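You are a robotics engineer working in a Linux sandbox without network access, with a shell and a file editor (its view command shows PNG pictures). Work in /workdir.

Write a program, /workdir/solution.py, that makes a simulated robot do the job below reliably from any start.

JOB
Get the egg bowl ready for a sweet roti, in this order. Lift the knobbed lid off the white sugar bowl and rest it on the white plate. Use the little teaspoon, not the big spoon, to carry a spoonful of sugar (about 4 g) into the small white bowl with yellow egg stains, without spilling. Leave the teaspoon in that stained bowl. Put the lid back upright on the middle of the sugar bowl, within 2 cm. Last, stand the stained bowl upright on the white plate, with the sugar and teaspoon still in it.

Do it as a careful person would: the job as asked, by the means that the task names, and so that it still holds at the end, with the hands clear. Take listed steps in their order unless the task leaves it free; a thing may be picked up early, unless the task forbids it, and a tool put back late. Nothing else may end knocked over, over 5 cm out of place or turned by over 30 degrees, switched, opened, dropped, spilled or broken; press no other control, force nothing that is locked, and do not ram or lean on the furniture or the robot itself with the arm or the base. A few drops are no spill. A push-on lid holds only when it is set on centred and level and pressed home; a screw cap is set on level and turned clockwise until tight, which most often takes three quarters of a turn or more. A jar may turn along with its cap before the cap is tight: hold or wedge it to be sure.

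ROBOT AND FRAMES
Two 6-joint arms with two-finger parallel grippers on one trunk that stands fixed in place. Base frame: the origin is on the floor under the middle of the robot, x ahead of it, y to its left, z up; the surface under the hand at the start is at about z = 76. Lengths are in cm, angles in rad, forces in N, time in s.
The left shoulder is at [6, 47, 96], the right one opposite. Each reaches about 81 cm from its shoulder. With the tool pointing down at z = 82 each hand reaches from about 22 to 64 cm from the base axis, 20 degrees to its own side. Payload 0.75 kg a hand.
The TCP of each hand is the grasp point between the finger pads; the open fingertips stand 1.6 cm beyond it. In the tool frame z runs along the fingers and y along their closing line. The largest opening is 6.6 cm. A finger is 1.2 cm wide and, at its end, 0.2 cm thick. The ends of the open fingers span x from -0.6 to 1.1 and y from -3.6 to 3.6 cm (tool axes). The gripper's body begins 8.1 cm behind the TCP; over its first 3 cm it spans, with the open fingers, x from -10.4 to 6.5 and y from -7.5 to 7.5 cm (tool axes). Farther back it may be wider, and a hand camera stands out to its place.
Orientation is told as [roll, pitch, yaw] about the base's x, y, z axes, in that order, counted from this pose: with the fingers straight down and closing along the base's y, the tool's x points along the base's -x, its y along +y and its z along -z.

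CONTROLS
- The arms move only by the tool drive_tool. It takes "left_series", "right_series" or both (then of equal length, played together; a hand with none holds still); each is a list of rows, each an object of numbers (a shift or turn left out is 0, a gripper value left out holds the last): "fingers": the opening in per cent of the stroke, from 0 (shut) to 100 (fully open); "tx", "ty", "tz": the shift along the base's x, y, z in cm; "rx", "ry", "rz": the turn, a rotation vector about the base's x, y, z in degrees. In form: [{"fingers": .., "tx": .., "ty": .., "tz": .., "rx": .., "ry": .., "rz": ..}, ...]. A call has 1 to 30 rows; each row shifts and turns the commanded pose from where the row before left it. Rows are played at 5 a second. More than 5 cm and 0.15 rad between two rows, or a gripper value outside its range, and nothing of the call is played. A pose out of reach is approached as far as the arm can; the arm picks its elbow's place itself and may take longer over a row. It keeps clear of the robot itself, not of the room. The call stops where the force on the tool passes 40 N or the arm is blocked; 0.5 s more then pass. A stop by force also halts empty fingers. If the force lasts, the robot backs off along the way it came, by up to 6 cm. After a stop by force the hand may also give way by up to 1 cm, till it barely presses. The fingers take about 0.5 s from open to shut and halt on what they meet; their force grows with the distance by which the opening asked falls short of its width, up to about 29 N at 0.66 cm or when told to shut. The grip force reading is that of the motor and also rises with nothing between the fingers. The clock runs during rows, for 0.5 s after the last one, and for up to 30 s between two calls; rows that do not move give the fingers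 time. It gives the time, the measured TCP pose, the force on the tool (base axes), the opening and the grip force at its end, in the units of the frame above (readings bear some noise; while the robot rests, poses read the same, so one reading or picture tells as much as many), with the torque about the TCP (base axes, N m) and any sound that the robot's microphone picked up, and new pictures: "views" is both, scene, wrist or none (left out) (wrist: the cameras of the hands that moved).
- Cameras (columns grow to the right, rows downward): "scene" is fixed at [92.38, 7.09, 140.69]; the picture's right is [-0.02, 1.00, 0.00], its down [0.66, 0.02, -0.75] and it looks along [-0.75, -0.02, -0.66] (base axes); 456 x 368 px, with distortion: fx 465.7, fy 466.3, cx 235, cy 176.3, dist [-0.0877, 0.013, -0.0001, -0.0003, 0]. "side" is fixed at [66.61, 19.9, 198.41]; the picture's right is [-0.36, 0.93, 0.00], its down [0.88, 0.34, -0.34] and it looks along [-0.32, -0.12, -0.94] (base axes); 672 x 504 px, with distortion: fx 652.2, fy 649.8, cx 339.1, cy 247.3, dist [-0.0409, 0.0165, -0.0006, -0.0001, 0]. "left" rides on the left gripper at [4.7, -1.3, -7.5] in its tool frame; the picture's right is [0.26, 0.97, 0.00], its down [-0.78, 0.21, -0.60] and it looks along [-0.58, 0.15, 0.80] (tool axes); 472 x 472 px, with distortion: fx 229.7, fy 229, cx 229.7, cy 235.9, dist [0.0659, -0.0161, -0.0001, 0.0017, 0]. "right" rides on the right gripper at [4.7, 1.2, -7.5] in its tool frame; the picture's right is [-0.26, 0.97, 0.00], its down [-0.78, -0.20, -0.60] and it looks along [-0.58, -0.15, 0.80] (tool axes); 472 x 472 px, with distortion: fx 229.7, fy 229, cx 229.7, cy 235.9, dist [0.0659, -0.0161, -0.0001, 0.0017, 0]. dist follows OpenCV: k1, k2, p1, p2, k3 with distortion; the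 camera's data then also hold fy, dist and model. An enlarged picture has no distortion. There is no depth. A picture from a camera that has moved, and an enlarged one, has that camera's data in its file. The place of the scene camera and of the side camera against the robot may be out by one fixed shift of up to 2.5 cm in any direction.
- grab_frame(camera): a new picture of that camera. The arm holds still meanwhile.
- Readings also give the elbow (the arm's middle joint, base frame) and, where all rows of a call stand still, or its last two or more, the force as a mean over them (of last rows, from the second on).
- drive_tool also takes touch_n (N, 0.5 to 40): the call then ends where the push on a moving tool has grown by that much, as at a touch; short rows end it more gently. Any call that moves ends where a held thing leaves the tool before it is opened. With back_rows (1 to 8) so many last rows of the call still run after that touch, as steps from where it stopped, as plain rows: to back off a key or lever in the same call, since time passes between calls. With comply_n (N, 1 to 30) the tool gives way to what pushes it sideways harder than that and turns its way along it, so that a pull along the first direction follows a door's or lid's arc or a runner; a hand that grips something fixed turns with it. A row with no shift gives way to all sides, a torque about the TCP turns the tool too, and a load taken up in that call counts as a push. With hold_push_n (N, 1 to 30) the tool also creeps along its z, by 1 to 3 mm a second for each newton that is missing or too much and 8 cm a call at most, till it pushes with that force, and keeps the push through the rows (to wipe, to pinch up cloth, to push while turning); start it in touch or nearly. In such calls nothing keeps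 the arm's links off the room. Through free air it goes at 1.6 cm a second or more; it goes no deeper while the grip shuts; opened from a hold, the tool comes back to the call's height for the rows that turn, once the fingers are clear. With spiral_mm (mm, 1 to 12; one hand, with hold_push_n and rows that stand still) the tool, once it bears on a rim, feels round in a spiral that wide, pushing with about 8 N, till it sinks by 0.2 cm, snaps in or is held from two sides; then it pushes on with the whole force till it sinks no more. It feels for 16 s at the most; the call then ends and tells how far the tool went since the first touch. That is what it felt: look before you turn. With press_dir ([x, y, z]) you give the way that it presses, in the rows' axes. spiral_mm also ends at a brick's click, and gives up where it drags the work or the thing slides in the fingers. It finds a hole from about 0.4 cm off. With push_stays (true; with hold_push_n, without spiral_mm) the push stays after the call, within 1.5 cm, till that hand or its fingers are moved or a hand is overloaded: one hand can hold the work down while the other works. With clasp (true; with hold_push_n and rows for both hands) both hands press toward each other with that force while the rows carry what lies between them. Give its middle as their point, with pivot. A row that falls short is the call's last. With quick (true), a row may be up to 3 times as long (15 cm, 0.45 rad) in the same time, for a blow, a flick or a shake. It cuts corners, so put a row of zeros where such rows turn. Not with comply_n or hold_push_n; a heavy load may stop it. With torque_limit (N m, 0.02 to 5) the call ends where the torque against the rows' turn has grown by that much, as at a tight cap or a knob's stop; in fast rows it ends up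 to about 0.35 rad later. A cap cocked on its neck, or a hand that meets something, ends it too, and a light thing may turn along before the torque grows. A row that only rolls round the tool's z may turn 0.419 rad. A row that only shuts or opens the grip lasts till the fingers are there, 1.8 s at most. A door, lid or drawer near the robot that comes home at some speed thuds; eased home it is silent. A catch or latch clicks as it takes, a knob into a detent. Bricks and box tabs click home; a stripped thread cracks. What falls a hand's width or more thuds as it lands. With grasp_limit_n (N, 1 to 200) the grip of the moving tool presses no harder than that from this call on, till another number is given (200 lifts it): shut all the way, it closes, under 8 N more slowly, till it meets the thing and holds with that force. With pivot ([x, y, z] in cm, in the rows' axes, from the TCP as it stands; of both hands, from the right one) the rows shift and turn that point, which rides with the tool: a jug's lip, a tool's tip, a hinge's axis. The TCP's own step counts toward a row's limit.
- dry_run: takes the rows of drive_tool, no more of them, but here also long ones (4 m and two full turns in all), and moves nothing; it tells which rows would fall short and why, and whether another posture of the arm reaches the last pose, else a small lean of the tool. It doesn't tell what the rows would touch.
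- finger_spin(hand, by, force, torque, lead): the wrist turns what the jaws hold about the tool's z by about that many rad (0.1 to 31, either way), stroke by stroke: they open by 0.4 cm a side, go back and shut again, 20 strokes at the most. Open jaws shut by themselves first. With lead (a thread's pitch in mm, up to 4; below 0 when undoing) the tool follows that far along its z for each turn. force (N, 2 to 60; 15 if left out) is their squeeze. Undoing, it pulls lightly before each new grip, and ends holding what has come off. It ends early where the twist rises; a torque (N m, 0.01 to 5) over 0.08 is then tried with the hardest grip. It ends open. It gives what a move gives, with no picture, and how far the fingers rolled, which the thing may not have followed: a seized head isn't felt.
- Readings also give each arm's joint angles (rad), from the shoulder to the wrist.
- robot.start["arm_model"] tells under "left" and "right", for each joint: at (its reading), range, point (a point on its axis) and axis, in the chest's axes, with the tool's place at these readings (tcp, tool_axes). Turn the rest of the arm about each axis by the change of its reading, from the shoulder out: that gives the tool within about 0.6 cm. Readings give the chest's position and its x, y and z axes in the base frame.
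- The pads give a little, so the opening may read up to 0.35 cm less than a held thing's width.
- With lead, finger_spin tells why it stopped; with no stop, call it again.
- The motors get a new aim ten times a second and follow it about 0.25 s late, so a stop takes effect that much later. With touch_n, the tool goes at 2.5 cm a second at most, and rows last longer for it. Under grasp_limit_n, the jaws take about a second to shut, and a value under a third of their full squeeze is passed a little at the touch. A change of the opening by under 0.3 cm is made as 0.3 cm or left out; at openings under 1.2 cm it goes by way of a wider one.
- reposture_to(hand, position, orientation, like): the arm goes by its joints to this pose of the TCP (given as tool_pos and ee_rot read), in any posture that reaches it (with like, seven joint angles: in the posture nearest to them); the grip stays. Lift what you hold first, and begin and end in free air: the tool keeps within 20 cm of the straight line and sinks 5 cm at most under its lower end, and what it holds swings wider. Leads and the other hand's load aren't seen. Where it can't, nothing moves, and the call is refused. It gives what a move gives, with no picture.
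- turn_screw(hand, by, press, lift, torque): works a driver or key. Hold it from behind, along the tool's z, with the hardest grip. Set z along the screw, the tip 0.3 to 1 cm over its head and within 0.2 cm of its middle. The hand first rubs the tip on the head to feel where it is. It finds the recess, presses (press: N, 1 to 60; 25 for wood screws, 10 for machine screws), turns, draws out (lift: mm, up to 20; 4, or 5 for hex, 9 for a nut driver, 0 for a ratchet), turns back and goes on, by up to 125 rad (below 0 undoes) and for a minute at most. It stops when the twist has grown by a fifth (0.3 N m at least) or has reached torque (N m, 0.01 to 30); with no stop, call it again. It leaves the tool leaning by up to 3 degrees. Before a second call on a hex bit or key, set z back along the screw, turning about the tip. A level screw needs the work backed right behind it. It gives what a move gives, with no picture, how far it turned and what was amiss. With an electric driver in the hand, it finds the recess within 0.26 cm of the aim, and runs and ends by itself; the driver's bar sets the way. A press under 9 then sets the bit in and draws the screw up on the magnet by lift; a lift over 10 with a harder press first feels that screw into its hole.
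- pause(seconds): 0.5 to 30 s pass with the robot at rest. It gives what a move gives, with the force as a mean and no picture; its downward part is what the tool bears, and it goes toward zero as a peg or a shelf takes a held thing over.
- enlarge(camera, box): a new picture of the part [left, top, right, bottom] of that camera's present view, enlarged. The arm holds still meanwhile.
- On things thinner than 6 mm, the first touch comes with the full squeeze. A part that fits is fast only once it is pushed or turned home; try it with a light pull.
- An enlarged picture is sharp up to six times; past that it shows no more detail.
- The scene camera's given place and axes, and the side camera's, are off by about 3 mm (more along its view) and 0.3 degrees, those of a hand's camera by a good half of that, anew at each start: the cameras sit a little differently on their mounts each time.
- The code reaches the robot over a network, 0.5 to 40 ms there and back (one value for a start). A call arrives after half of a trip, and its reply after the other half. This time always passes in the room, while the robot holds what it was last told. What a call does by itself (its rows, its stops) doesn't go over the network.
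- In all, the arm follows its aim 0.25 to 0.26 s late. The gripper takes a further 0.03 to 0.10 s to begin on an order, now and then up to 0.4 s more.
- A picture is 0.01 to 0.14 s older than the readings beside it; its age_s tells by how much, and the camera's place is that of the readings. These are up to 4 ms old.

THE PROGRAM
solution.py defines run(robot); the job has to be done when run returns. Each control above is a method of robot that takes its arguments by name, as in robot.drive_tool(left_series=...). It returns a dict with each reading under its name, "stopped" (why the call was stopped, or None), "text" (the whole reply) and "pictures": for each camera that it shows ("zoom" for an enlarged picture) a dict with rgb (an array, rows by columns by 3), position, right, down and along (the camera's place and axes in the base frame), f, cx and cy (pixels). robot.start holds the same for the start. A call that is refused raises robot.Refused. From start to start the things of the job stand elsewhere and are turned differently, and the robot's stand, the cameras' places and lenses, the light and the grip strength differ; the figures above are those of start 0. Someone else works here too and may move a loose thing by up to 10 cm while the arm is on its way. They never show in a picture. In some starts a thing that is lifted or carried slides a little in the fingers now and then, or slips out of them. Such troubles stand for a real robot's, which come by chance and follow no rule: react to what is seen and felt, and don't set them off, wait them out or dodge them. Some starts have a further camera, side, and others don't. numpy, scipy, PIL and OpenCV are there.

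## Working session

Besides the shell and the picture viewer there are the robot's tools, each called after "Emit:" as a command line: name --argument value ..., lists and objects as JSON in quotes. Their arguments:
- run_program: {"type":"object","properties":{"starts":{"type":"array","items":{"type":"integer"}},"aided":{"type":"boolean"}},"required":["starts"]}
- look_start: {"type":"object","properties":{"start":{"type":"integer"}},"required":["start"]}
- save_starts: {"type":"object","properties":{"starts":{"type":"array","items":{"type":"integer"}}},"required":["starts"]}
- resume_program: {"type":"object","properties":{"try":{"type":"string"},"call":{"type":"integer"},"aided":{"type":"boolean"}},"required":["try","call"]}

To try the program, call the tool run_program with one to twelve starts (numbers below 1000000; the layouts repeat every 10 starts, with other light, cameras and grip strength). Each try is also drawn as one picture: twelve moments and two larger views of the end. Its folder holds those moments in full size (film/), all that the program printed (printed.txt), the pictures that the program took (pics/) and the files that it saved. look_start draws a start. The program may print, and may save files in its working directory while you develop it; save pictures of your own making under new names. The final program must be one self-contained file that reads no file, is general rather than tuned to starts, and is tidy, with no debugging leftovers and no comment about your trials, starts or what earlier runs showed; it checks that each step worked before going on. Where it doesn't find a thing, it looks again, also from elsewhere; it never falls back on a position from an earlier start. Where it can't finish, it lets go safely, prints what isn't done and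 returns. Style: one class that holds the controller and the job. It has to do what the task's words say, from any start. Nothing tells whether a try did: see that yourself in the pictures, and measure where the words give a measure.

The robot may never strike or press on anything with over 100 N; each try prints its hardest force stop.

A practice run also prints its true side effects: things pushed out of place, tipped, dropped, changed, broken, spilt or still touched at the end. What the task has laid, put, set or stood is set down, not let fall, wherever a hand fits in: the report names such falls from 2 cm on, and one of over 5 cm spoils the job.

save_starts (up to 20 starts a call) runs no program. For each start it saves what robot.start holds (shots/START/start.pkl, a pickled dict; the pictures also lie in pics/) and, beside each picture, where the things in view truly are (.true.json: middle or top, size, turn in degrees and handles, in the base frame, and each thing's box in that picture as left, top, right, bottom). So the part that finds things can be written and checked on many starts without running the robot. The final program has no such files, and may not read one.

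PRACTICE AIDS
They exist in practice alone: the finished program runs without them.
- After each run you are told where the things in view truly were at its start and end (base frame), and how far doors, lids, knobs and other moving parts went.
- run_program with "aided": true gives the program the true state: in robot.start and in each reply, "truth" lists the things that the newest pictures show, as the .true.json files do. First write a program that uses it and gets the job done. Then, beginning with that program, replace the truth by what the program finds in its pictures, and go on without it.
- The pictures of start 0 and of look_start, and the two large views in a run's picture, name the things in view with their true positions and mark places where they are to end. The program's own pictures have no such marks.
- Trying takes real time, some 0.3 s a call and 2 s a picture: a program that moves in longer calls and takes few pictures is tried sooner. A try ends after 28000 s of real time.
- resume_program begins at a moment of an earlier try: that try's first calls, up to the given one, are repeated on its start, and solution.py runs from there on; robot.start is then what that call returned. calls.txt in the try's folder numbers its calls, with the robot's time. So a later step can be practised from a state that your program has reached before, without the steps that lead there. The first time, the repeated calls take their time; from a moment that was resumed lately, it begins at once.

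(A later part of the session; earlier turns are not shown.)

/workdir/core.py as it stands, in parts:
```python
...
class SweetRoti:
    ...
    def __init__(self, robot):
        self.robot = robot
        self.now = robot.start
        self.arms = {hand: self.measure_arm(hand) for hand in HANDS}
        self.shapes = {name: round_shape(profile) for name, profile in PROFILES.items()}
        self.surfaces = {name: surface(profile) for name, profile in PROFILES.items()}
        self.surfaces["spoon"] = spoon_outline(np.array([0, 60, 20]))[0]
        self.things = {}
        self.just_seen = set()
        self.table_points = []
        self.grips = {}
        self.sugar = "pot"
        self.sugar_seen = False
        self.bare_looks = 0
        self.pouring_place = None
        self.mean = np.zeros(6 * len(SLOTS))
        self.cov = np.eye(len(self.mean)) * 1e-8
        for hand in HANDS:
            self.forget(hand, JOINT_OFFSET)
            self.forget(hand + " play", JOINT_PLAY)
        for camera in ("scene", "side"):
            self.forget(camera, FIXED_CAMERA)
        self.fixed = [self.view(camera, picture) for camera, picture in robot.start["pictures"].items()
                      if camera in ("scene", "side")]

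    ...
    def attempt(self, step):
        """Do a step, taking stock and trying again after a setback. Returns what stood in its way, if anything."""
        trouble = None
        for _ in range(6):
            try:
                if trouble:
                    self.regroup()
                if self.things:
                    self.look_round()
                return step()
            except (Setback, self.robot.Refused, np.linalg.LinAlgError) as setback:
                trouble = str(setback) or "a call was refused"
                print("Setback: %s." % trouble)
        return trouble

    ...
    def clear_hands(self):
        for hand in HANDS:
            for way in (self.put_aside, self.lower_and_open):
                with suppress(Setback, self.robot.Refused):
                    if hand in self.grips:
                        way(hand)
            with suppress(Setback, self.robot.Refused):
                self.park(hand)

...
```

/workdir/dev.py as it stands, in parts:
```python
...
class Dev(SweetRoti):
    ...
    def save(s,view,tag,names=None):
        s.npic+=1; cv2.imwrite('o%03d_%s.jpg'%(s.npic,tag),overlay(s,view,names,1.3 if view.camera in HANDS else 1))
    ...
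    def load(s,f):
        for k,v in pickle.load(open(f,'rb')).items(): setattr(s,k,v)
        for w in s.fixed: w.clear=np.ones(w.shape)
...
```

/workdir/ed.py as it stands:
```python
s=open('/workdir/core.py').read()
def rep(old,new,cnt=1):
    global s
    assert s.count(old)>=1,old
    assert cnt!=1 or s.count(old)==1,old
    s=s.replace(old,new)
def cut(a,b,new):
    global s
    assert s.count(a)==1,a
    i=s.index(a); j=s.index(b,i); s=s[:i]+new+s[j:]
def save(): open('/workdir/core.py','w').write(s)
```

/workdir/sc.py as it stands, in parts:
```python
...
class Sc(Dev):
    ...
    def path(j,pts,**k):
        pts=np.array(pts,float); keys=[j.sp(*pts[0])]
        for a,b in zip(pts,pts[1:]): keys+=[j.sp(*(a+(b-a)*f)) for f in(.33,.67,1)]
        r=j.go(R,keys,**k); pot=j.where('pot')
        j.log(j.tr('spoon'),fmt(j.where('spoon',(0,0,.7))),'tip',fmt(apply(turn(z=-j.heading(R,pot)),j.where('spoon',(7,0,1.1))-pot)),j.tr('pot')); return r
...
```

```bash
cd /workdir; ls runs/049_start100/pics | head -30; cat runs/049_start100/pics/$(ls runs/049_start100/pics | grep json | sed -n 6p); cat mont.py
```

```text
000_left.json
000_left.png
000_right.json
000_right.png
000_scene.json
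000_scene.png
000_side.json
000_side.png
006_zoom.json
006_zoom.png
007_zoom.json
007_zoom.png
009_zoom.json
009_zoom.png
010_zoom.json
010_zoom.png
011_zoom.json
011_zoom.png
014_right.json
014_right.png
020_left.json
020_left.png
022_left.json
022_left.png
023_zoom.json
023_zoom.png
025_zoom.json
025_zoom.png
026_zoom.json
026_zoom.png
{"position": [87.62, -23.84, 134.74], "right": [0.4606, 0.8876, 0.0], "down": [0.5444, -0.2825, -0.7898], "along": [-0.7011, 0.3638, -0.6133], "f": 473.3, "cx": 212.4, "cy": 160.5, "age_s": 0.097}import sys
from PIL import Image, ImageDraw
def mont(files,out,cols=4,W=480,H=None,label=True):
    ims=[Image.open(f).convert('RGB') for f in files]
    H=H or int(W*max(i.height/i.width for i in ims))
    rows=(len(ims)+cols-1)//cols
    m=Image.new('RGB',(W*cols,H*rows))
    for k,im in enumerate(ims):
        s=min(W/im.width,H/im.height); im=im.resize((int(im.width*s),int(im.height*s)),Image.LANCZOS)
        if label: ImageDraw.Draw(im).text((3,3),files[k].split('/')[-1],fill=(255,255,0))
        m.paste(im,((k%cols)*W,(k//cols)*H))
    m.save(out)
if __name__=='__main__':
    mont(sys.argv[4:],sys.argv[1],int(sys.argv[2]),int(sys.argv[3]))
```

```bash
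cd /workdir && cat > sugarpics.py <<'EOF'
"""sugarpics.py RUNGLOB OUT: per run, the two most enlarged spoon pictures (before the pour) and the last picture of the bowl."""
import sys, glob, json, os, re, numpy as np
from PIL import Image, ImageDraw
W=250
runs=sorted(glob.glob('runs/'+sys.argv[1]))
rows=[]
for r in runs:
    Z=[]
    for j in sorted(glob.glob(r+'/pics/*_zoom.json')):
        d=json.load(open(j)); im=Image.open(j[:-4]+'png')
        Z.append((j[:-4]+'png',d,im.size))
    # half-width in cm at table height
    def half(z):
        d=z[1]; p=np.array(d['position']); dist=(p[2]-82)/-np.array(d['along'])[2]
        return max(z[2])/2/d['f']*dist
    tight=[z for z in Z if half(z)<8.5]
    rows.append((r,tight[-2:],Z))
n=len(rows); cols=2
m=Image.new('RGB',(W*3*cols,W*((n+cols-1)//cols)))
for k,(r,t,Z) in enumerate(rows):
    x0,y0=(k%cols)*3*W,(k//cols)*W
    for i,z in enumerate(t):
        im=Image.open(z[0]).convert('RGB'); w,h=im.size; im=im.crop((w*.2,h*.2,w*.8,h*.8)).resize((W,W),Image.LANCZOS); m.paste(im,(x0+i*W,y0))
    z=Z[-1]; im=Image.open(z[0]).convert('RGB'); w,h=im.size; im=im.crop((w*.22,h*.22,w*.78,h*.78)).resize((W,W),Image.LANCZOS); m.paste(im,(x0+2*W,y0))
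    ImageDraw.Draw(m).text((x0+3,y0+3),r[-8:],fill=(255,255,0))
m.save(sys.argv[2])
EOF
python3 sugarpics.py '049_*' /tmp/sg.png
```

```text
(no output)
```

View /tmp/sg.png

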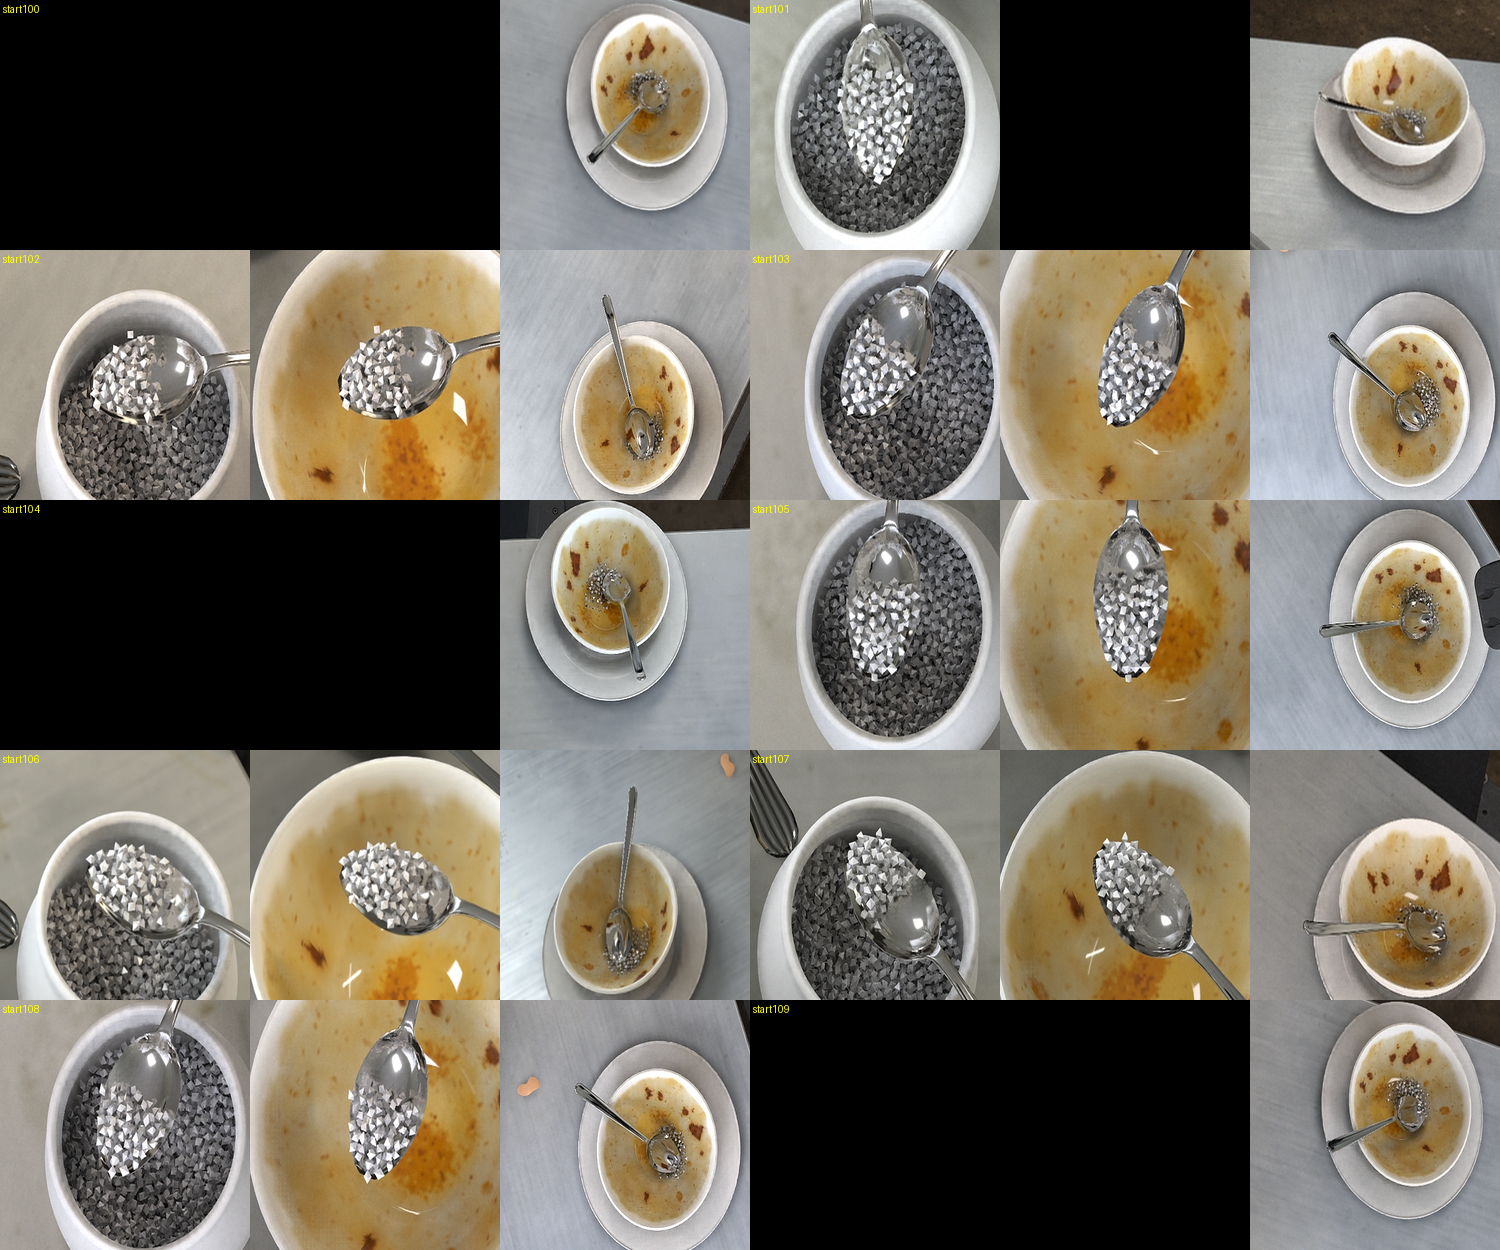

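```bash
cd /workdir && cmp core.py solution.py && echo same; cat > loadcall.py <<'EOF'
"""loadcall.py RUNGLOB: call numbers of the tightest enlargements (the looks at the loaded spoon)."""
import sys, glob, json, numpy as np
from PIL import Image
for r in sorted(glob.glob('runs/'+sys.argv[1])):
    out=[]
    for j in sorted(glob.glob(r+'/pics/*_zoom.json')):
        d=json.load(open(j)); size=Image.open(j[:-4]+'png').size
        p=np.array(d['position']); dist=(p[2]-84)/-d['along'][2]
        out.append((int(j.split('/')[-1][:3]), round(max(size)/2/d['f']*dist,1)))
    print(r, [o for o in out if o[1]<11.5])
EOF
python3 loadcall.py '049_*'; sed -n 105,135p runs/049_start100/calls.txt | tr '\n' ';'
```

```text
same
runs/049_start100 [(111, np.float64(9.8)), (112, np.float64(8.5)), (119, np.float64(9.6)), (120, np.float64(8.6))]
runs/049_start101 [(100, np.float64(8.8)), (101, np.float64(8.2)), (109, np.float64(9.7)), (110, np.float64(8.6))]
runs/049_start102 [(104, np.float64(8.9)), (105, np.float64(7.9)), (112, np.float64(9.2)), (113, np.float64(8.0))]
runs/049_start103 [(132, np.float64(9.1)), (133, np.float64(8.1)), (140, np.float64(8.4)), (141, np.float64(8.2))]
runs/049_start104 [(224, np.float64(8.3)), (225, np.float64(8.4)), (231, np.float64(9.3)), (232, np.float64(8.6))]
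runs/049_start105 [(101, np.float64(9.6)), (102, np.float64(8.3)), (110, np.float64(9.2)), (111, np.float64(8.3))]
runs/049_start106 [(97, np.float64(9.1)), (98, np.float64(7.7)), (105, np.float64(8.7)), (106, np.float64(7.7))]
runs/049_start107 [(130, np.float64(8.0)), (131, np.float64(7.9)), (138, np.float64(9.0)), (139, np.float64(7.9))]
runs/049_start108 [(128, np.float64(9.5)), (129, np.float64(8.1)), (136, np.float64(8.9)), (137, np.float64(8.3))]
runs/049_start109 [(131, np.float64(9.8)), (132, np.float64(8.7)), (138, np.float64(8.4)), (139, np.float64(9.1))]
105 180.7 s drive_tool;106 186.2 s drive_tool;107 191.8 s drive_tool;108 192.9 s drive_tool;109 194.2 s drive_tool;110 195.7 s drive_tool;111 197.4 s drive_tool;112 198.7 s drive_tool;113 199.8 s drive_tool;114 199.8 s grab_frame;115 200.1 s enlarge;116 200.2 s enlarge;117 200.4 s enlarge;118 200.5 s enlarge;119 200.6 s enlarge;120 206.4 s drive_tool;121 210.2 s drive_tool;122 210.2 s grab_frame;123 211.8 s drive_tool;124 214.9 s drive_tool;125 214.9 s grab_frame;126 216.7 s drive_tool;127 217.6 s drive_tool;128 217.6 s grab_frame;129 219.8 s drive_tool;130 220.9 s drive_tool;131 222.6 s drive_tool;132 227.4 s drive_tool;133 232.1 s drive_tool;134 236.8 s drive_tool;135 237.7 s drive_tool;
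```

```bash
cd /workdir && cat > loadcall.py <<'EOF'
"""loadcall.py RUNGLOB: compact call pattern; the call at which the loaded spoon stands over the sugar bowl."""
import sys, glob, json, numpy as np, re
from PIL import Image
for r in sorted(glob.glob('runs/'+sys.argv[1])):
    calls=[l.split() for l in open(r+'/calls.txt')]
    pics=[int(c[0]) for c in calls if c[3] in('enlarge','grab_frame')]
    P=[j for j in sorted(glob.glob(r+'/pics/*.json')) if not j.split('/')[-1].startswith('000')]
    out=[]
    for n,j in zip(pics,P):
        if 'zoom' in j:
            d=json.load(open(j)); size=Image.open(j[:-4]+'png').size
            dist=(d['position'][2]-84)/-d['along'][2]
            if max(size)/2/d['f']*dist<11.5: out.append(n)
    print(r,len(pics),len(P),out)
EOF
python3 loadcall.py '049_*'
```

```text
runs/049_start100 94 94 [89, 90, 96, 97]
runs/049_start101 87 87 [82, 83, 90, 91]
runs/049_start102 92 92 [85, 86, 92, 93]
runs/049_start103 97 97 [109, 110, 116, 117]
runs/049_start104 121 121 [192, 193, 199, 200]
runs/049_start105 95 95 [83, 84, 91, 92]
runs/049_start106 91 91 [80, 81, 87, 88]
runs/049_start107 92 92 [107, 108, 115, 116]
runs/049_start108 104 104 [106, 107, 114, 115]
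runs/049_start109 102 102 [107, 108, 114, 115]
```

```bash
cd /workdir && cp core.py final_v1.py && printf 'def run(robot):\n    return\n' > solution.py
```

```text
(no output)
```

Emit:
resume_program --try "runs/049_start100" --call 97

```text
start 100: the program ran to its end; ended at 162 s after 0 calls; force stops 0; side effects: spilled 4 ml or g; teaspoon is still touched; something was spilt; picture: runs/050_start100/film.png
truly, at the start (base frame, cm): sugar bowl lid middle [43.0, -15.0, 83.6], turned 90.0 degrees; used plate middle [38.9, 25.7, 77.0], turned 125.0 degrees; teaspoon middle [35.0, 0.5, 76.7], turned 59.0 degrees; sugar bowl middle [43.0, -15.0, 79.2], turned 90.0 degrees; small white bowl middle [49.0, -1.9, 79.1], turned 90.0 degrees; eggshell chip middle [52.0, 6.6, 76.2], turned 90.0 degrees; steel spoon middle [55.4, -8.8, 76.7], turned 27.0 degrees; square steel pan middle [66.0, 7.4, 81.0], turned 56.0 degrees; dough ball middle [39.5, 49.1, 78.1]; dough ball middle [47.9, 49.5, 78.1]; big-blistered roti middle [62.3, -33.2, 80.4]; dough ball middle [39.2, 57.6, 78.1]
truly, at the end (base frame, cm): sugar bowl lid middle [39.2, 25.5, 78.4], turned 117.0 degrees; used plate middle [38.9, 25.7, 77.0], turned 125.0 degrees; teaspoon middle [45.9, -5.5, 84.3], turned 48.0 degrees; sugar bowl middle [43.0, -15.0, 79.2], turned 90.0 degrees; small white bowl middle [49.0, -1.9, 79.1], turned 90.0 degrees; steel spoon middle [55.4, -8.8, 76.7], turned 27.0 degrees; eggshell chip middle [52.0, 6.6, 76.2], turned 90.0 degrees; square steel pan middle [66.0, 7.4, 81.0], turned 56.0 degrees; dough ball middle [39.5, 49.1, 78.1]; big-blistered roti middle [62.3, -33.2, 80.4]; dough ball middle [39.2, 57.6, 78.1]; fried dough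 scrap middle [76.6, -18.1, 79.8], turned 90.0 degrees; dough ball middle [47.9, 49.5, 78.1]; egg middle [79.2, -5.1, 78.9], turned 20.0 degrees; dough tray middle [43.5, 58.0, 76.9], turned 92.0 degrees; egg middle [81.2, -9.0, 78.5], turned -46.0 degrees
truly, parts that move: gas knob turns from 0 (shut) to 150 (open) degrees: 0 at the start, 0 to 0 on the way, 0 at the end
```

Emit:
resume_program --try "runs/049_start101" --call 91

```text
start 101: the program ran to its end; ended at 140 s after 0 calls; force stops 0; side effects: spilled 6 ml or g; teaspoon is still touched; something was spilt; picture: runs/051_start101/film.png
truly, at the start (base frame, cm): sugar bowl lid middle [48.0, -10.0, 83.6], turned 90.0 degrees; used plate middle [45.2, 27.2, 77.0], turned 10.0 degrees; teaspoon middle [38.1, -0.5, 76.7], turned 75.0 degrees; sugar bowl middle [48.0, -10.0, 79.2], turned 90.0 degrees; small white bowl middle [54.0, 3.1, 79.1], turned 90.0 degrees; eggshell chip middle [57.0, 11.6, 76.2], turned 90.0 degrees; steel spoon middle [60.4, -3.8, 76.7], turned 27.0 degrees; square steel pan middle [71.0, 12.4, 81.0], turned 56.0 degrees
truly, at the end (base frame, cm): sugar bowl lid middle [45.3, 27.1, 78.4], turned 116.0 degrees; used plate middle [45.2, 27.2, 77.0], turned 10.0 degrees; teaspoon middle [50.7, -0.1, 84.1], turned 46.0 degrees; sugar bowl middle [48.0, -10.0, 79.2], turned 90.0 degrees; small white bowl middle [54.0, 3.1, 79.1], turned 90.0 degrees; steel spoon middle [60.4, -3.8, 76.7], turned 27.0 degrees; eggshell chip middle [57.0, 11.6, 76.2], turned 90.0 degrees; square steel pan middle [71.0, 12.4, 81.0], turned 56.0 degrees; big-blistered roti middle [67.3, -28.2, 80.4]; dough ball middle [44.5, 54.1, 78.1]; fried dough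 scrap middle [81.6, -13.1, 79.8], turned 90.0 degrees; egg middle [84.2, -0.1, 78.9], turned 20.0 degrees; egg middle [86.2, -4.0, 78.5], turned -46.0 degrees; dough ball middle [44.2, 62.6, 78.1]; egg middle [87.1, -8.3, 79.1], turned 129.0 degrees; egg middle [87.2, 4.0, 78.5], turned -61.0 degrees
truly, parts that move: gas knob turns from 0 (shut) to 150 (open) degrees: 0 at the start, 0 to 0 on the way, 0 at the end
```

Emit:
resume_program --try "runs/049_start102" --call 93

```text
start 102: the program ran to its end; ended at 147 s after 0 calls; force stops 0; side effects: spilled 4 ml or g; teaspoon is still touched; something was spilt; picture: runs/052_start102/film.png
truly, at the start (base frame, cm): sugar bowl lid middle [43.0, -15.0, 83.6], turned 90.0 degrees; used plate middle [36.1, 25.2, 77.0], turned -77.0 degrees; teaspoon middle [33.5, -11.4, 76.7], turned 86.0 degrees; sugar bowl middle [43.0, -15.0, 79.2], turned 90.0 degrees; small white bowl middle [49.0, -1.9, 79.1], turned 90.0 degrees; eggshell chip middle [52.0, 6.6, 76.2], turned 90.0 degrees; steel spoon middle [55.4, -8.8, 76.7], turned 27.0 degrees; square steel pan middle [66.0, 7.4, 81.0], turned 56.0 degrees; big-blistered roti middle [62.3, -33.2, 80.4]
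truly, at the end (base frame, cm): sugar bowl lid middle [36.3, 24.9, 78.4], turned 114.0 degrees; used plate middle [36.1, 25.2, 77.0], turned -77.0 degrees; teaspoon middle [45.7, -5.1, 84.2], turned 46.0 degrees; sugar bowl middle [43.0, -15.0, 79.2], turned 90.0 degrees; small white bowl middle [49.0, -1.9, 79.1], turned 90.0 degrees; steel spoon middle [55.4, -8.8, 76.7], turned 27.0 degrees; eggshell chip middle [52.0, 6.6, 76.2], turned 90.0 degrees; square steel pan middle [66.0, 7.4, 81.0], turned 56.0 degrees; dough ball middle [39.0, 66.2, 78.1]; dough ball middle [39.2, 57.6, 78.1]; big-blistered roti middle [62.3, -33.2, 80.4]; dough ball middle [39.5, 49.1, 78.1]; fried dough scrap middle [76.6, -18.1, 79.8], turned 90.0 degrees; dough tray middle [43.5, 58.0, 76.9], turned 92.0 degrees; dough ball middle [47.4, 66.6, 78.1]; dough ball middle [47.6, 58.0, 78.1]
truly, parts that move: gas knob turns from 0 (shut) to 150 (open) degrees: 0 at the start, 0 to 0 on the way, 0 at the end
```

Emit:
resume_program --try "runs/049_start103" --call 117

```text
start 103: the program ran to its end; ended at 184 s after 0 calls; force stops 0; side effects: spilled 4 ml or g; teaspoon is still touched; something was spilt; picture: runs/053_start103/film.png
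truly, at the start (base frame, cm): sugar bowl lid middle [43.0, -15.0, 83.6], turned 90.0 degrees; used plate middle [41.7, 22.0, 77.0], turned 166.0 degrees; teaspoon middle [32.7, -1.9, 76.7], turned -124.0 degrees; sugar bowl middle [43.0, -15.0, 79.2], turned 90.0 degrees; small white bowl middle [49.0, -1.9, 79.1], turned 90.0 degrees; eggshell chip middle [52.0, 6.6, 76.2], turned 90.0 degrees; square steel pan middle [66.0, 7.4, 81.0], turned 56.0 degrees; steel spoon middle [55.4, -8.8, 76.7], turned 27.0 degrees
truly, at the end (base frame, cm): sugar bowl lid middle [42.0, 21.8, 78.4], turned 110.0 degrees; used plate middle [41.7, 22.0, 77.0], turned 166.0 degrees; teaspoon middle [45.3, -4.9, 84.1], turned 44.0 degrees; sugar bowl middle [43.0, -15.0, 79.2], turned 90.0 degrees; small white bowl middle [49.0, -1.9, 79.1], turned 90.0 degrees; steel spoon middle [55.4, -8.8, 76.7], turned 27.0 degrees; eggshell chip middle [52.0, 6.6, 76.2], turned 90.0 degrees; square steel pan middle [66.0, 7.4, 81.0], turned 56.0 degrees; dough ball middle [39.5, 49.1, 78.1]; big-blistered roti middle [62.3, -33.2, 80.4]; blue paper slip middle [71.4, 6.5, 76.0], its own corners [[72.1, 3.5, 76.0], [73.2, 9.1, 76.0], [70.7, 9.5, 76.0], [69.6, 3.9, 76.0]], 100% lying open; dough ball middle [39.2, 57.6, 78.1]; dough ball middle [47.9, 49.5, 78.1]; fried dough scrap middle [76.6, -18.1, 79.8], turned 90.0 degrees; egg middle [79.2, -5.1, 78.9], turned 20.0 degrees; dough tray middle [43.5, 58.0, 76.9], turned 92.0 degrees
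truly, parts that move: gas knob turns from 0 (shut) to 150 (open) degrees: 0 at the start, 0 to 0 on the way, 0 at the end
```

Emit:
resume_program --try "runs/049_start104" --call 200

```text
start 104: the program ran to its end; ended at 286 s after 0 calls; force stops 0; side effects: spilled 5 ml or g; teaspoon is still touched; something was spilt; picture: runs/054_start104/film.png
truly, at the start (base frame, cm): sugar bowl lid middle [43.0, -20.0, 83.6], turned 90.0 degrees; used plate middle [35.1, 12.2, 77.0], turned -92.0 degrees; teaspoon middle [34.7, -15.9, 76.7], turned -94.0 degrees; sugar bowl middle [43.0, -20.0, 79.2], turned 90.0 degrees; small white bowl middle [49.0, -6.9, 79.1], turned 90.0 degrees; eggshell chip middle [52.0, 1.6, 76.2], turned 90.0 degrees; steel spoon middle [55.4, -13.8, 76.7], turned 27.0 degrees; big-blistered roti middle [62.3, -38.2, 80.4]; square steel pan middle [66.0, 2.4, 81.0], turned 56.0 degrees
truly, at the end (base frame, cm): sugar bowl lid middle [35.2, 12.3, 78.4], turned 118.0 degrees; used plate middle [35.1, 12.2, 77.0], turned -92.0 degrees; teaspoon middle [45.6, -10.0, 84.3], turned 43.0 degrees; sugar bowl middle [43.0, -20.0, 79.2], turned 90.0 degrees; small white bowl middle [49.0, -6.9, 79.1], turned 90.0 degrees; steel spoon middle [55.4, -13.8, 76.7], turned 27.0 degrees; eggshell chip middle [52.0, 1.6, 76.2], turned 90.0 degrees; square steel pan middle [66.0, 2.4, 81.0], turned 56.0 degrees; dough ball middle [39.5, 44.1, 78.1]; dough ball middle [39.2, 52.6, 78.1]; big-blistered roti middle [62.3, -38.2, 80.4]; dough ball middle [47.9, 44.5, 78.1]; dough tray middle [43.5, 53.0, 76.9], turned 92.0 degrees; fried dough scrap middle [76.6, -23.1, 79.8], turned 90.0 degrees; dough ball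 middle [39.0, 61.2, 78.1]; dough ball middle [47.6, 53.0, 78.1]
truly, parts that move: gas knob turns from 0 (shut) to 150 (open) degrees: 0 at the start, 0 to 0 on the way, 0 at the end
```

Emit:
resume_program --try "runs/049_start105" --call 92

```text
start 105: the program ran to its end; ended at 136 s after 0 calls; force stops 0; side effects: spilled 5 ml or g; teaspoon is still touched; something was spilt; picture: runs/055_start105/film.png
truly, at the start (base frame, cm): sugar bowl lid middle [43.0, -10.0, 83.6], turned 90.0 degrees; used plate middle [39.5, 32.4, 77.0], turned -36.0 degrees; teaspoon middle [33.3, 8.3, 76.7], turned 85.0 degrees; sugar bowl middle [43.0, -10.0, 79.2], turned 90.0 degrees; small white bowl middle [49.0, 3.1, 79.1], turned 90.0 degrees; eggshell chip middle [52.0, 11.6, 76.2], turned 90.0 degrees; steel spoon middle [55.4, -3.8, 76.7], turned 27.0 degrees; square steel pan middle [66.0, 12.4, 81.0], turned 56.0 degrees; big-blistered roti middle [62.3, -28.2, 80.4]; dough ball middle [39.5, 54.2, 78.1]; blue paper slip middle [71.4, 11.5, 76.0], its own corners [[72.1, 8.5, 76.0], [73.2, 14.1, 76.0], [70.7, 14.6, 76.0], [69.6, 9.0, 76.0]], 100% lying open; dough ball middle [47.9, 54.5, 78.1]
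truly, at the end (base frame, cm): sugar bowl lid middle [39.9, 32.3, 78.4], turned 122.0 degrees; used plate middle [39.5, 32.4, 77.0], turned -36.0 degrees; teaspoon middle [46.1, -0.8, 83.9], turned 50.0 degrees; sugar bowl middle [43.0, -10.0, 79.2], turned 90.0 degrees; small white bowl middle [49.0, 3.1, 79.1], turned 90.0 degrees; steel spoon middle [55.4, -3.8, 76.7], turned 27.0 degrees; eggshell chip middle [52.0, 11.6, 76.2], turned 90.0 degrees; square steel pan middle [66.0, 12.4, 81.0], turned 56.0 degrees; big-blistered roti middle [62.3, -28.2, 80.4]; blue paper slip middle [71.4, 11.5, 76.0], its own corners [[72.1, 8.5, 76.0], [73.2, 14.1, 76.0], [70.7, 14.6, 76.0], [69.6, 9.0, 76.0]], 100% lying open; dough ball middle [39.5, 54.2, 78.1]; fried dough scrap middle [76.6, -13.1, 79.8], turned 90.0 degrees; egg middle [79.2, -0.1, 78.9], turned 20.0 degrees; dough ball middle [47.9, 54.5, 78.1]; dough ball middle [39.2, 62.6, 78.1]; egg middle [81.2, -4.0, 78.5], turned -46.0 degrees
truly, parts that move: gas knob turns from 0 (shut) to 150 (open) degrees: 0 at the start, 0 to 0 on the way, 0 at the end
```

Emit:
resume_program --try "runs/049_start106" --call 88

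```text
start 106: the program ran to its end; ended at 131 s after 0 calls; force stops 0; side effects: spilled 5 ml or g; teaspoon is still touched; something was spilt; picture: runs/056_start106/film.png
truly, at the start (base frame, cm): sugar bowl lid middle [43.0, -15.0, 83.6], turned 90.0 degrees; used plate middle [41.3, 22.6, 77.0], turned 150.0 degrees; teaspoon middle [32.3, -0.3, 76.7], turned 86.0 degrees; sugar bowl middle [43.0, -15.0, 79.2], turned 90.0 degrees; small white bowl middle [49.0, -1.9, 79.1], turned 90.0 degrees; eggshell chip middle [52.0, 6.6, 76.2], turned 90.0 degrees; steel spoon middle [55.4, -8.8, 76.7], turned 27.0 degrees; square steel pan middle [66.0, 7.4, 81.0], turned 56.0 degrees; big-blistered roti middle [62.3, -33.2, 80.4]; dough ball middle [39.5, 49.2, 78.1]
truly, at the end (base frame, cm): sugar bowl lid middle [41.4, 22.5, 78.4], turned 112.0 degrees; used plate middle [41.3, 22.6, 77.0], turned 150.0 degrees; teaspoon middle [45.6, -5.1, 83.9], turned 46.0 degrees; sugar bowl middle [43.0, -15.0, 79.2], turned 90.0 degrees; small white bowl middle [49.0, -1.9, 79.1], turned 90.0 degrees; steel spoon middle [55.4, -8.8, 76.7], turned 27.0 degrees; eggshell chip middle [52.0, 6.6, 76.2], turned 90.0 degrees; square steel pan middle [66.0, 7.4, 81.0], turned 56.0 degrees; dough ball middle [39.5, 49.2, 78.1]; big-blistered roti middle [62.3, -33.2, 80.4]; blue paper slip middle [71.4, 6.5, 76.0], its own corners [[72.1, 3.5, 76.0], [73.2, 9.1, 76.0], [70.7, 9.6, 76.0], [69.6, 4.0, 76.0]], 100% lying open; dough ball middle [39.2, 57.6, 78.1]; fried dough scrap middle [76.6, -18.1, 79.8], turned 90.0 degrees; dough ball middle [47.9, 49.5, 78.1]; dough tray middle [43.5, 58.0, 76.9], turned 92.0 degrees; dough ball middle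 [47.6, 58.0, 78.1]
truly, parts that move: gas knob turns from 0 (shut) to 150 (open) degrees: 0 at the start, 0 to 0 on the way, 0 at the end
```

Emit:
resume_program --try "runs/049_start107" --call 116

```text
start 107: the program ran to its end; ended at 172 s after 0 calls; force stops 0; side effects: spilled 4 ml or g; teaspoon is still touched; something was spilt; picture: runs/057_start107/film.png
truly, at the start (base frame, cm): sugar bowl lid middle [43.0, -15.0, 83.6], turned 90.0 degrees; used plate middle [40.0, 20.4, 77.0], turned -175.0 degrees; teaspoon middle [33.2, -2.1, 76.7], turned 125.0 degrees; sugar bowl middle [43.0, -15.0, 79.2], turned 90.0 degrees; small white bowl middle [49.0, -1.9, 79.1], turned 90.0 degrees; steel spoon middle [55.4, -8.8, 76.7], turned 27.0 degrees; big-blistered roti middle [62.3, -33.2, 80.4]; eggshell chip middle [52.0, 6.6, 76.2], turned 90.0 degrees; dark-freckled roti middle [61.7, -49.7, 80.3]; fried dough scrap middle [76.6, -18.1, 79.8], turned 90.0 degrees
truly, at the end (base frame, cm): sugar bowl lid middle [40.4, 20.4, 78.4], turned 111.0 degrees; used plate middle [40.0, 20.4, 77.0], turned -175.0 degrees; teaspoon middle [45.5, -5.1, 84.4], turned 46.0 degrees; sugar bowl middle [43.0, -15.0, 79.2], turned 90.0 degrees; small white bowl middle [49.0, -1.9, 79.1], turned 90.0 degrees; steel spoon middle [55.4, -8.8, 76.7], turned 27.0 degrees; eggshell chip middle [52.0, 6.6, 76.2], turned 90.0 degrees; square steel pan middle [66.0, 7.4, 81.0], turned 56.0 degrees; dough ball middle [39.5, 49.1, 78.1]; big-blistered roti middle [62.3, -33.2, 80.4]; dough ball middle [39.2, 57.6, 78.1]; fried dough scrap middle [76.6, -18.1, 79.8], turned 90.0 degrees; dough ball middle [47.9, 49.5, 78.1]; dough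 tray middle [43.5, 58.0, 76.9], turned 92.0 degrees; dough ball middle [47.6, 58.0, 78.1]; dough ball middle [39.0, 66.2, 78.1]
truly, parts that move: gas knob turns from 0 (shut) to 150 (open) degrees: 0 at the start, 0 to 0 on the way, 0 at the end
```

Emit:
resume_program --try "runs/049_start108" --call 115

```text
start 108: the program ran to its end; ended at 174 s after 0 calls; force stops 0; side effects: spilled 4 ml or g; teaspoon is still touched; something was spilt; picture: runs/058_start108/film.png
truly, at the start (base frame, cm): sugar bowl lid middle [43.0, -15.0, 83.6], turned 90.0 degrees; used plate middle [40.7, 16.3, 77.0], turned -5.0 degrees; teaspoon middle [32.2, -8.3, 76.7], turned -60.0 degrees; sugar bowl middle [43.0, -15.0, 79.2], turned 90.0 degrees; small white bowl middle [49.0, -1.9, 79.1], turned 90.0 degrees; eggshell chip middle [52.0, 6.6, 76.2], turned 90.0 degrees; square steel pan middle [66.0, 7.4, 81.0], turned 56.0 degrees; steel spoon middle [55.4, -8.8, 76.7], turned 27.0 degrees
truly, at the end (base frame, cm): sugar bowl lid middle [40.7, 16.2, 78.4], turned 105.0 degrees; used plate middle [40.7, 16.3, 77.0], turned -5.0 degrees; teaspoon middle [46.0, -5.5, 84.3], turned 49.0 degrees; sugar bowl middle [43.0, -15.0, 79.2], turned 90.0 degrees; small white bowl middle [49.0, -1.9, 79.1], turned 90.0 degrees; steel spoon middle [55.4, -8.8, 76.7], turned 27.0 degrees; eggshell chip middle [52.0, 6.6, 76.2], turned 90.0 degrees; square steel pan middle [66.0, 7.4, 81.0], turned 56.0 degrees; dough ball middle [39.5, 49.1, 78.1]; big-blistered roti middle [62.3, -33.2, 80.4]; blue paper slip middle [71.4, 6.5, 76.0], its own corners [[72.1, 3.5, 76.0], [73.2, 9.1, 76.0], [70.7, 9.5, 76.0], [69.6, 3.9, 76.0]],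 100% lying open; dough ball middle [39.2, 57.6, 78.1]; fried dough scrap middle [76.6, -18.1, 79.8], turned 90.0 degrees; dough ball middle [47.9, 49.5, 78.1]; egg middle [79.2, -5.1, 78.9], turned 20.0 degrees; dough tray middle [43.5, 58.0, 76.9], turned 92.0 degrees
truly, parts that move: gas knob turns from 0 (shut) to 150 (open) degrees: 0 at the start, 0 to 0 on the way, 0 at the end
```

Emit:
resume_program --try "runs/049_start109" --call 115

```text
start 109: the program ran to its end; ended at 180 s after 0 calls; force stops 0; side effects: spilled 5 ml or g; teaspoon is still touched; something was spilt; picture: runs/059_start109/film.png
truly, at the start (base frame, cm): sugar bowl lid middle [43.0, -15.0, 83.6], turned 90.0 degrees; used plate middle [36.8, 21.5, 77.0], turned -95.0 degrees; teaspoon middle [33.6, -1.9, 76.7], turned 121.0 degrees; sugar bowl middle [43.0, -15.0, 79.2], turned 90.0 degrees; small white bowl middle [49.0, -1.9, 79.1], turned 90.0 degrees; eggshell chip middle [52.0, 6.6, 76.2], turned 90.0 degrees; steel spoon middle [55.4, -8.8, 76.7], turned 27.0 degrees
truly, at the end (base frame, cm): sugar bowl lid middle [37.0, 21.2, 78.4], turned 111.0 degrees; used plate middle [36.8, 21.5, 77.0], turned -95.0 degrees; teaspoon middle [45.1, -4.6, 84.2], turned 40.0 degrees; sugar bowl middle [43.0, -14.9, 79.2], turned 92.0 degrees; small white bowl middle [49.0, -1.9, 79.1], turned 90.0 degrees; steel spoon middle [55.4, -8.8, 76.7], turned 27.0 degrees; eggshell chip middle [52.0, 6.6, 76.2], turned 90.0 degrees; square steel pan middle [66.0, 7.4, 81.0], turned 56.0 degrees; dough ball middle [39.5, 49.1, 78.1]; big-blistered roti middle [62.3, -33.2, 80.4]; dough ball middle [39.2, 57.6, 78.1]; dough ball middle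 [47.9, 49.5, 78.1]; dough tray middle [43.5, 58.0, 76.9], turned 92.0 degrees; dough ball middle [47.6, 58.0, 78.1]; dough ball middle [39.0, 66.2, 78.1]; dough ball middle [47.4, 66.6, 78.1]
truly, parts that move: gas knob turns from 0 (shut) to 150 (open) degrees: 0 at the start, 0 to 0 on the way, 0 at the end
```

```bash
cd /workdir && cp core.py solution.py; diff <(grep -n -A4 "^SCOOP_HOVER" core_v8.py) <(grep -n -A4 "^SCOOP_HOVER" core.py); grep -n -A5 "^SCOOP_HOVER" core.py; ls runs | tail -45 | tr '\n' ' '; for d in runs/03[89]* runs/04[0-7]*; do echo $d $(cat $d/printed.txt | head -2); done | head -40
```

```text
1,5c1,5
< 65:SCOOP_HOVER = (1.5, 8.5, 35)
< 66-SCOOP_STEEP = np.array([(1.6, 6, 45), (.4, 3.6, 55.5), (.8, 1.35, 56), (2.3, 1.2, 49)])
< 67-SCOOP_FLAT = np.array([(1.9, 6, 36), (2, 3.6, 42), (2.3, 2.1, 44), (2.9, 1.6, 44)])
< 68-SCOOP_OUT = [(3.1, 1.75, 43), (3.35, 2.8, 35), (3.2, 3.9, 27), (2.7, 5, 21), (2.3, 6.3, 10), (2.3, 7.5, 0), (2.3, 9, -3)]
< 69-
---
> 66:SCOOP_HOVER = (1.5, 8.5, 35)
> 67-SCOOP_STEEP = np.array([(1.6, 6, 45), (.4, 3.6, 55.5), (.8, 1.3, 56), (2.3, 1.15, 49)])
> 68-SCOOP_FLAT = np.array([(1.9, 6, 36), (2, 3.6, 42), (2.3, 2.1, 44), (2.9, 1.6, 44)])
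> 69-SCOOP_OUT = [(3.12, 1.65, 43.2), (3.42, 2.68, 35.2), (3.27, 3.8, 27.2), (2.7, 5, 21), (2.3, 6.3, 10), (2.3, 7.5, 0),
> 70-             (2.3, 9, -3)]
66:SCOOP_HOVER = (1.5, 8.5, 35)
67-SCOOP_STEEP = np.array([(1.6, 6, 45), (.4, 3.6, 55.5), (.8, 1.3, 56), (2.3, 1.15, 49)])
68-SCOOP_FLAT = np.array([(1.9, 6, 36), (2, 3.6, 42), (2.3, 2.1, 44), (2.9, 1.6, 44)])
69-SCOOP_OUT = [(3.12, 1.65, 43.2), (3.42, 2.68, 35.2), (3.27, 3.8, 27.2), (2.7, 5, 21), (2.3, 6.3, 10), (2.3, 7.5, 0),
70-             (2.3, 9, -3)]
71-
037_start86 037_start87 037_start88 037_start89 037_start90 038_start60 038_start91 038_start92 038_start93 038_start94 038_start95 038_start96 038_start98 039_start93 040_start91 041_start60 042_start96 043_start93 044_start91 045_start60 046_start96 047_start92 048_start56 048_start61 048_start62 049_start100 049_start101 049_start102 049_start103 049_start104 049_start105 049_start106 049_start107 049_start108 049_start109 050_start100 051_start101 052_start102 053_start103 054_start104 055_start105 056_start106 057_start107 058_start108 059_start109 runs/038_start60
runs/038_start91
runs/038_start92
runs/038_start93
runs/038_start94
runs/038_start95
runs/038_start96
runs/038_start98
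runs/039_start93
runs/040_start91
runs/041_start60
runs/042_start96
runs/043_start93
runs/044_start91
runs/045_start60
runs/046_start96
runs/047_start92
```

```bash
cd /workdir && cat > /tmp/e2.py <<'EOF'
import sys; sys.path.insert(0,'/workdir')
from ed import *
rep('(.8, 1.3, 56), (2.3, 1.15, 49)])','(.8, 1.35, 56), (2.3, 1.2, 49)])')
rep('''SCOOP_OUT = [(3.12, 1.65, 43.2), (3.42, 2.68, 35.2), (3.27, 3.8, 27.2), (2.7, 5, 21), (2.3, 6.3, 10), (2.3, 7.5, 0),
             (2.3, 9, -3)]''','''SCOOP_OUT = [(3.1, 1.72, 43), (3.37, 2.76, 35), (3.22, 3.87, 27), (2.7, 5, 21), (2.3, 6.3, 10), (2.3, 7.5, 0),
             (2.3, 9, -3)]''')
rep('''        self.robot = robot
        self.now = robot.start
''','''        self.robot = robot
        self.mishaps = Setback, robot.Refused, LookupError, ValueError
        self.now = robot.start
''')
rep('except (Setback, self.robot.Refused, np.linalg.LinAlgError) as setback:','except self.mishaps as setback:')
rep('with suppress(Setback, self.robot.Refused):','with suppress(*self.mishaps):',2)
save()
EOF
python3 /tmp/e2.py && python3 -c "import core" && grep -n "mishaps" core.py && cp core.py solution.py
```

```text
279:        self.mishaps = Setback, robot.Refused, LookupError, ValueError
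1715:            except self.mishaps as setback:
1730:                with suppress(*self.mishaps):
1733:            with suppress(*self.mishaps):
```

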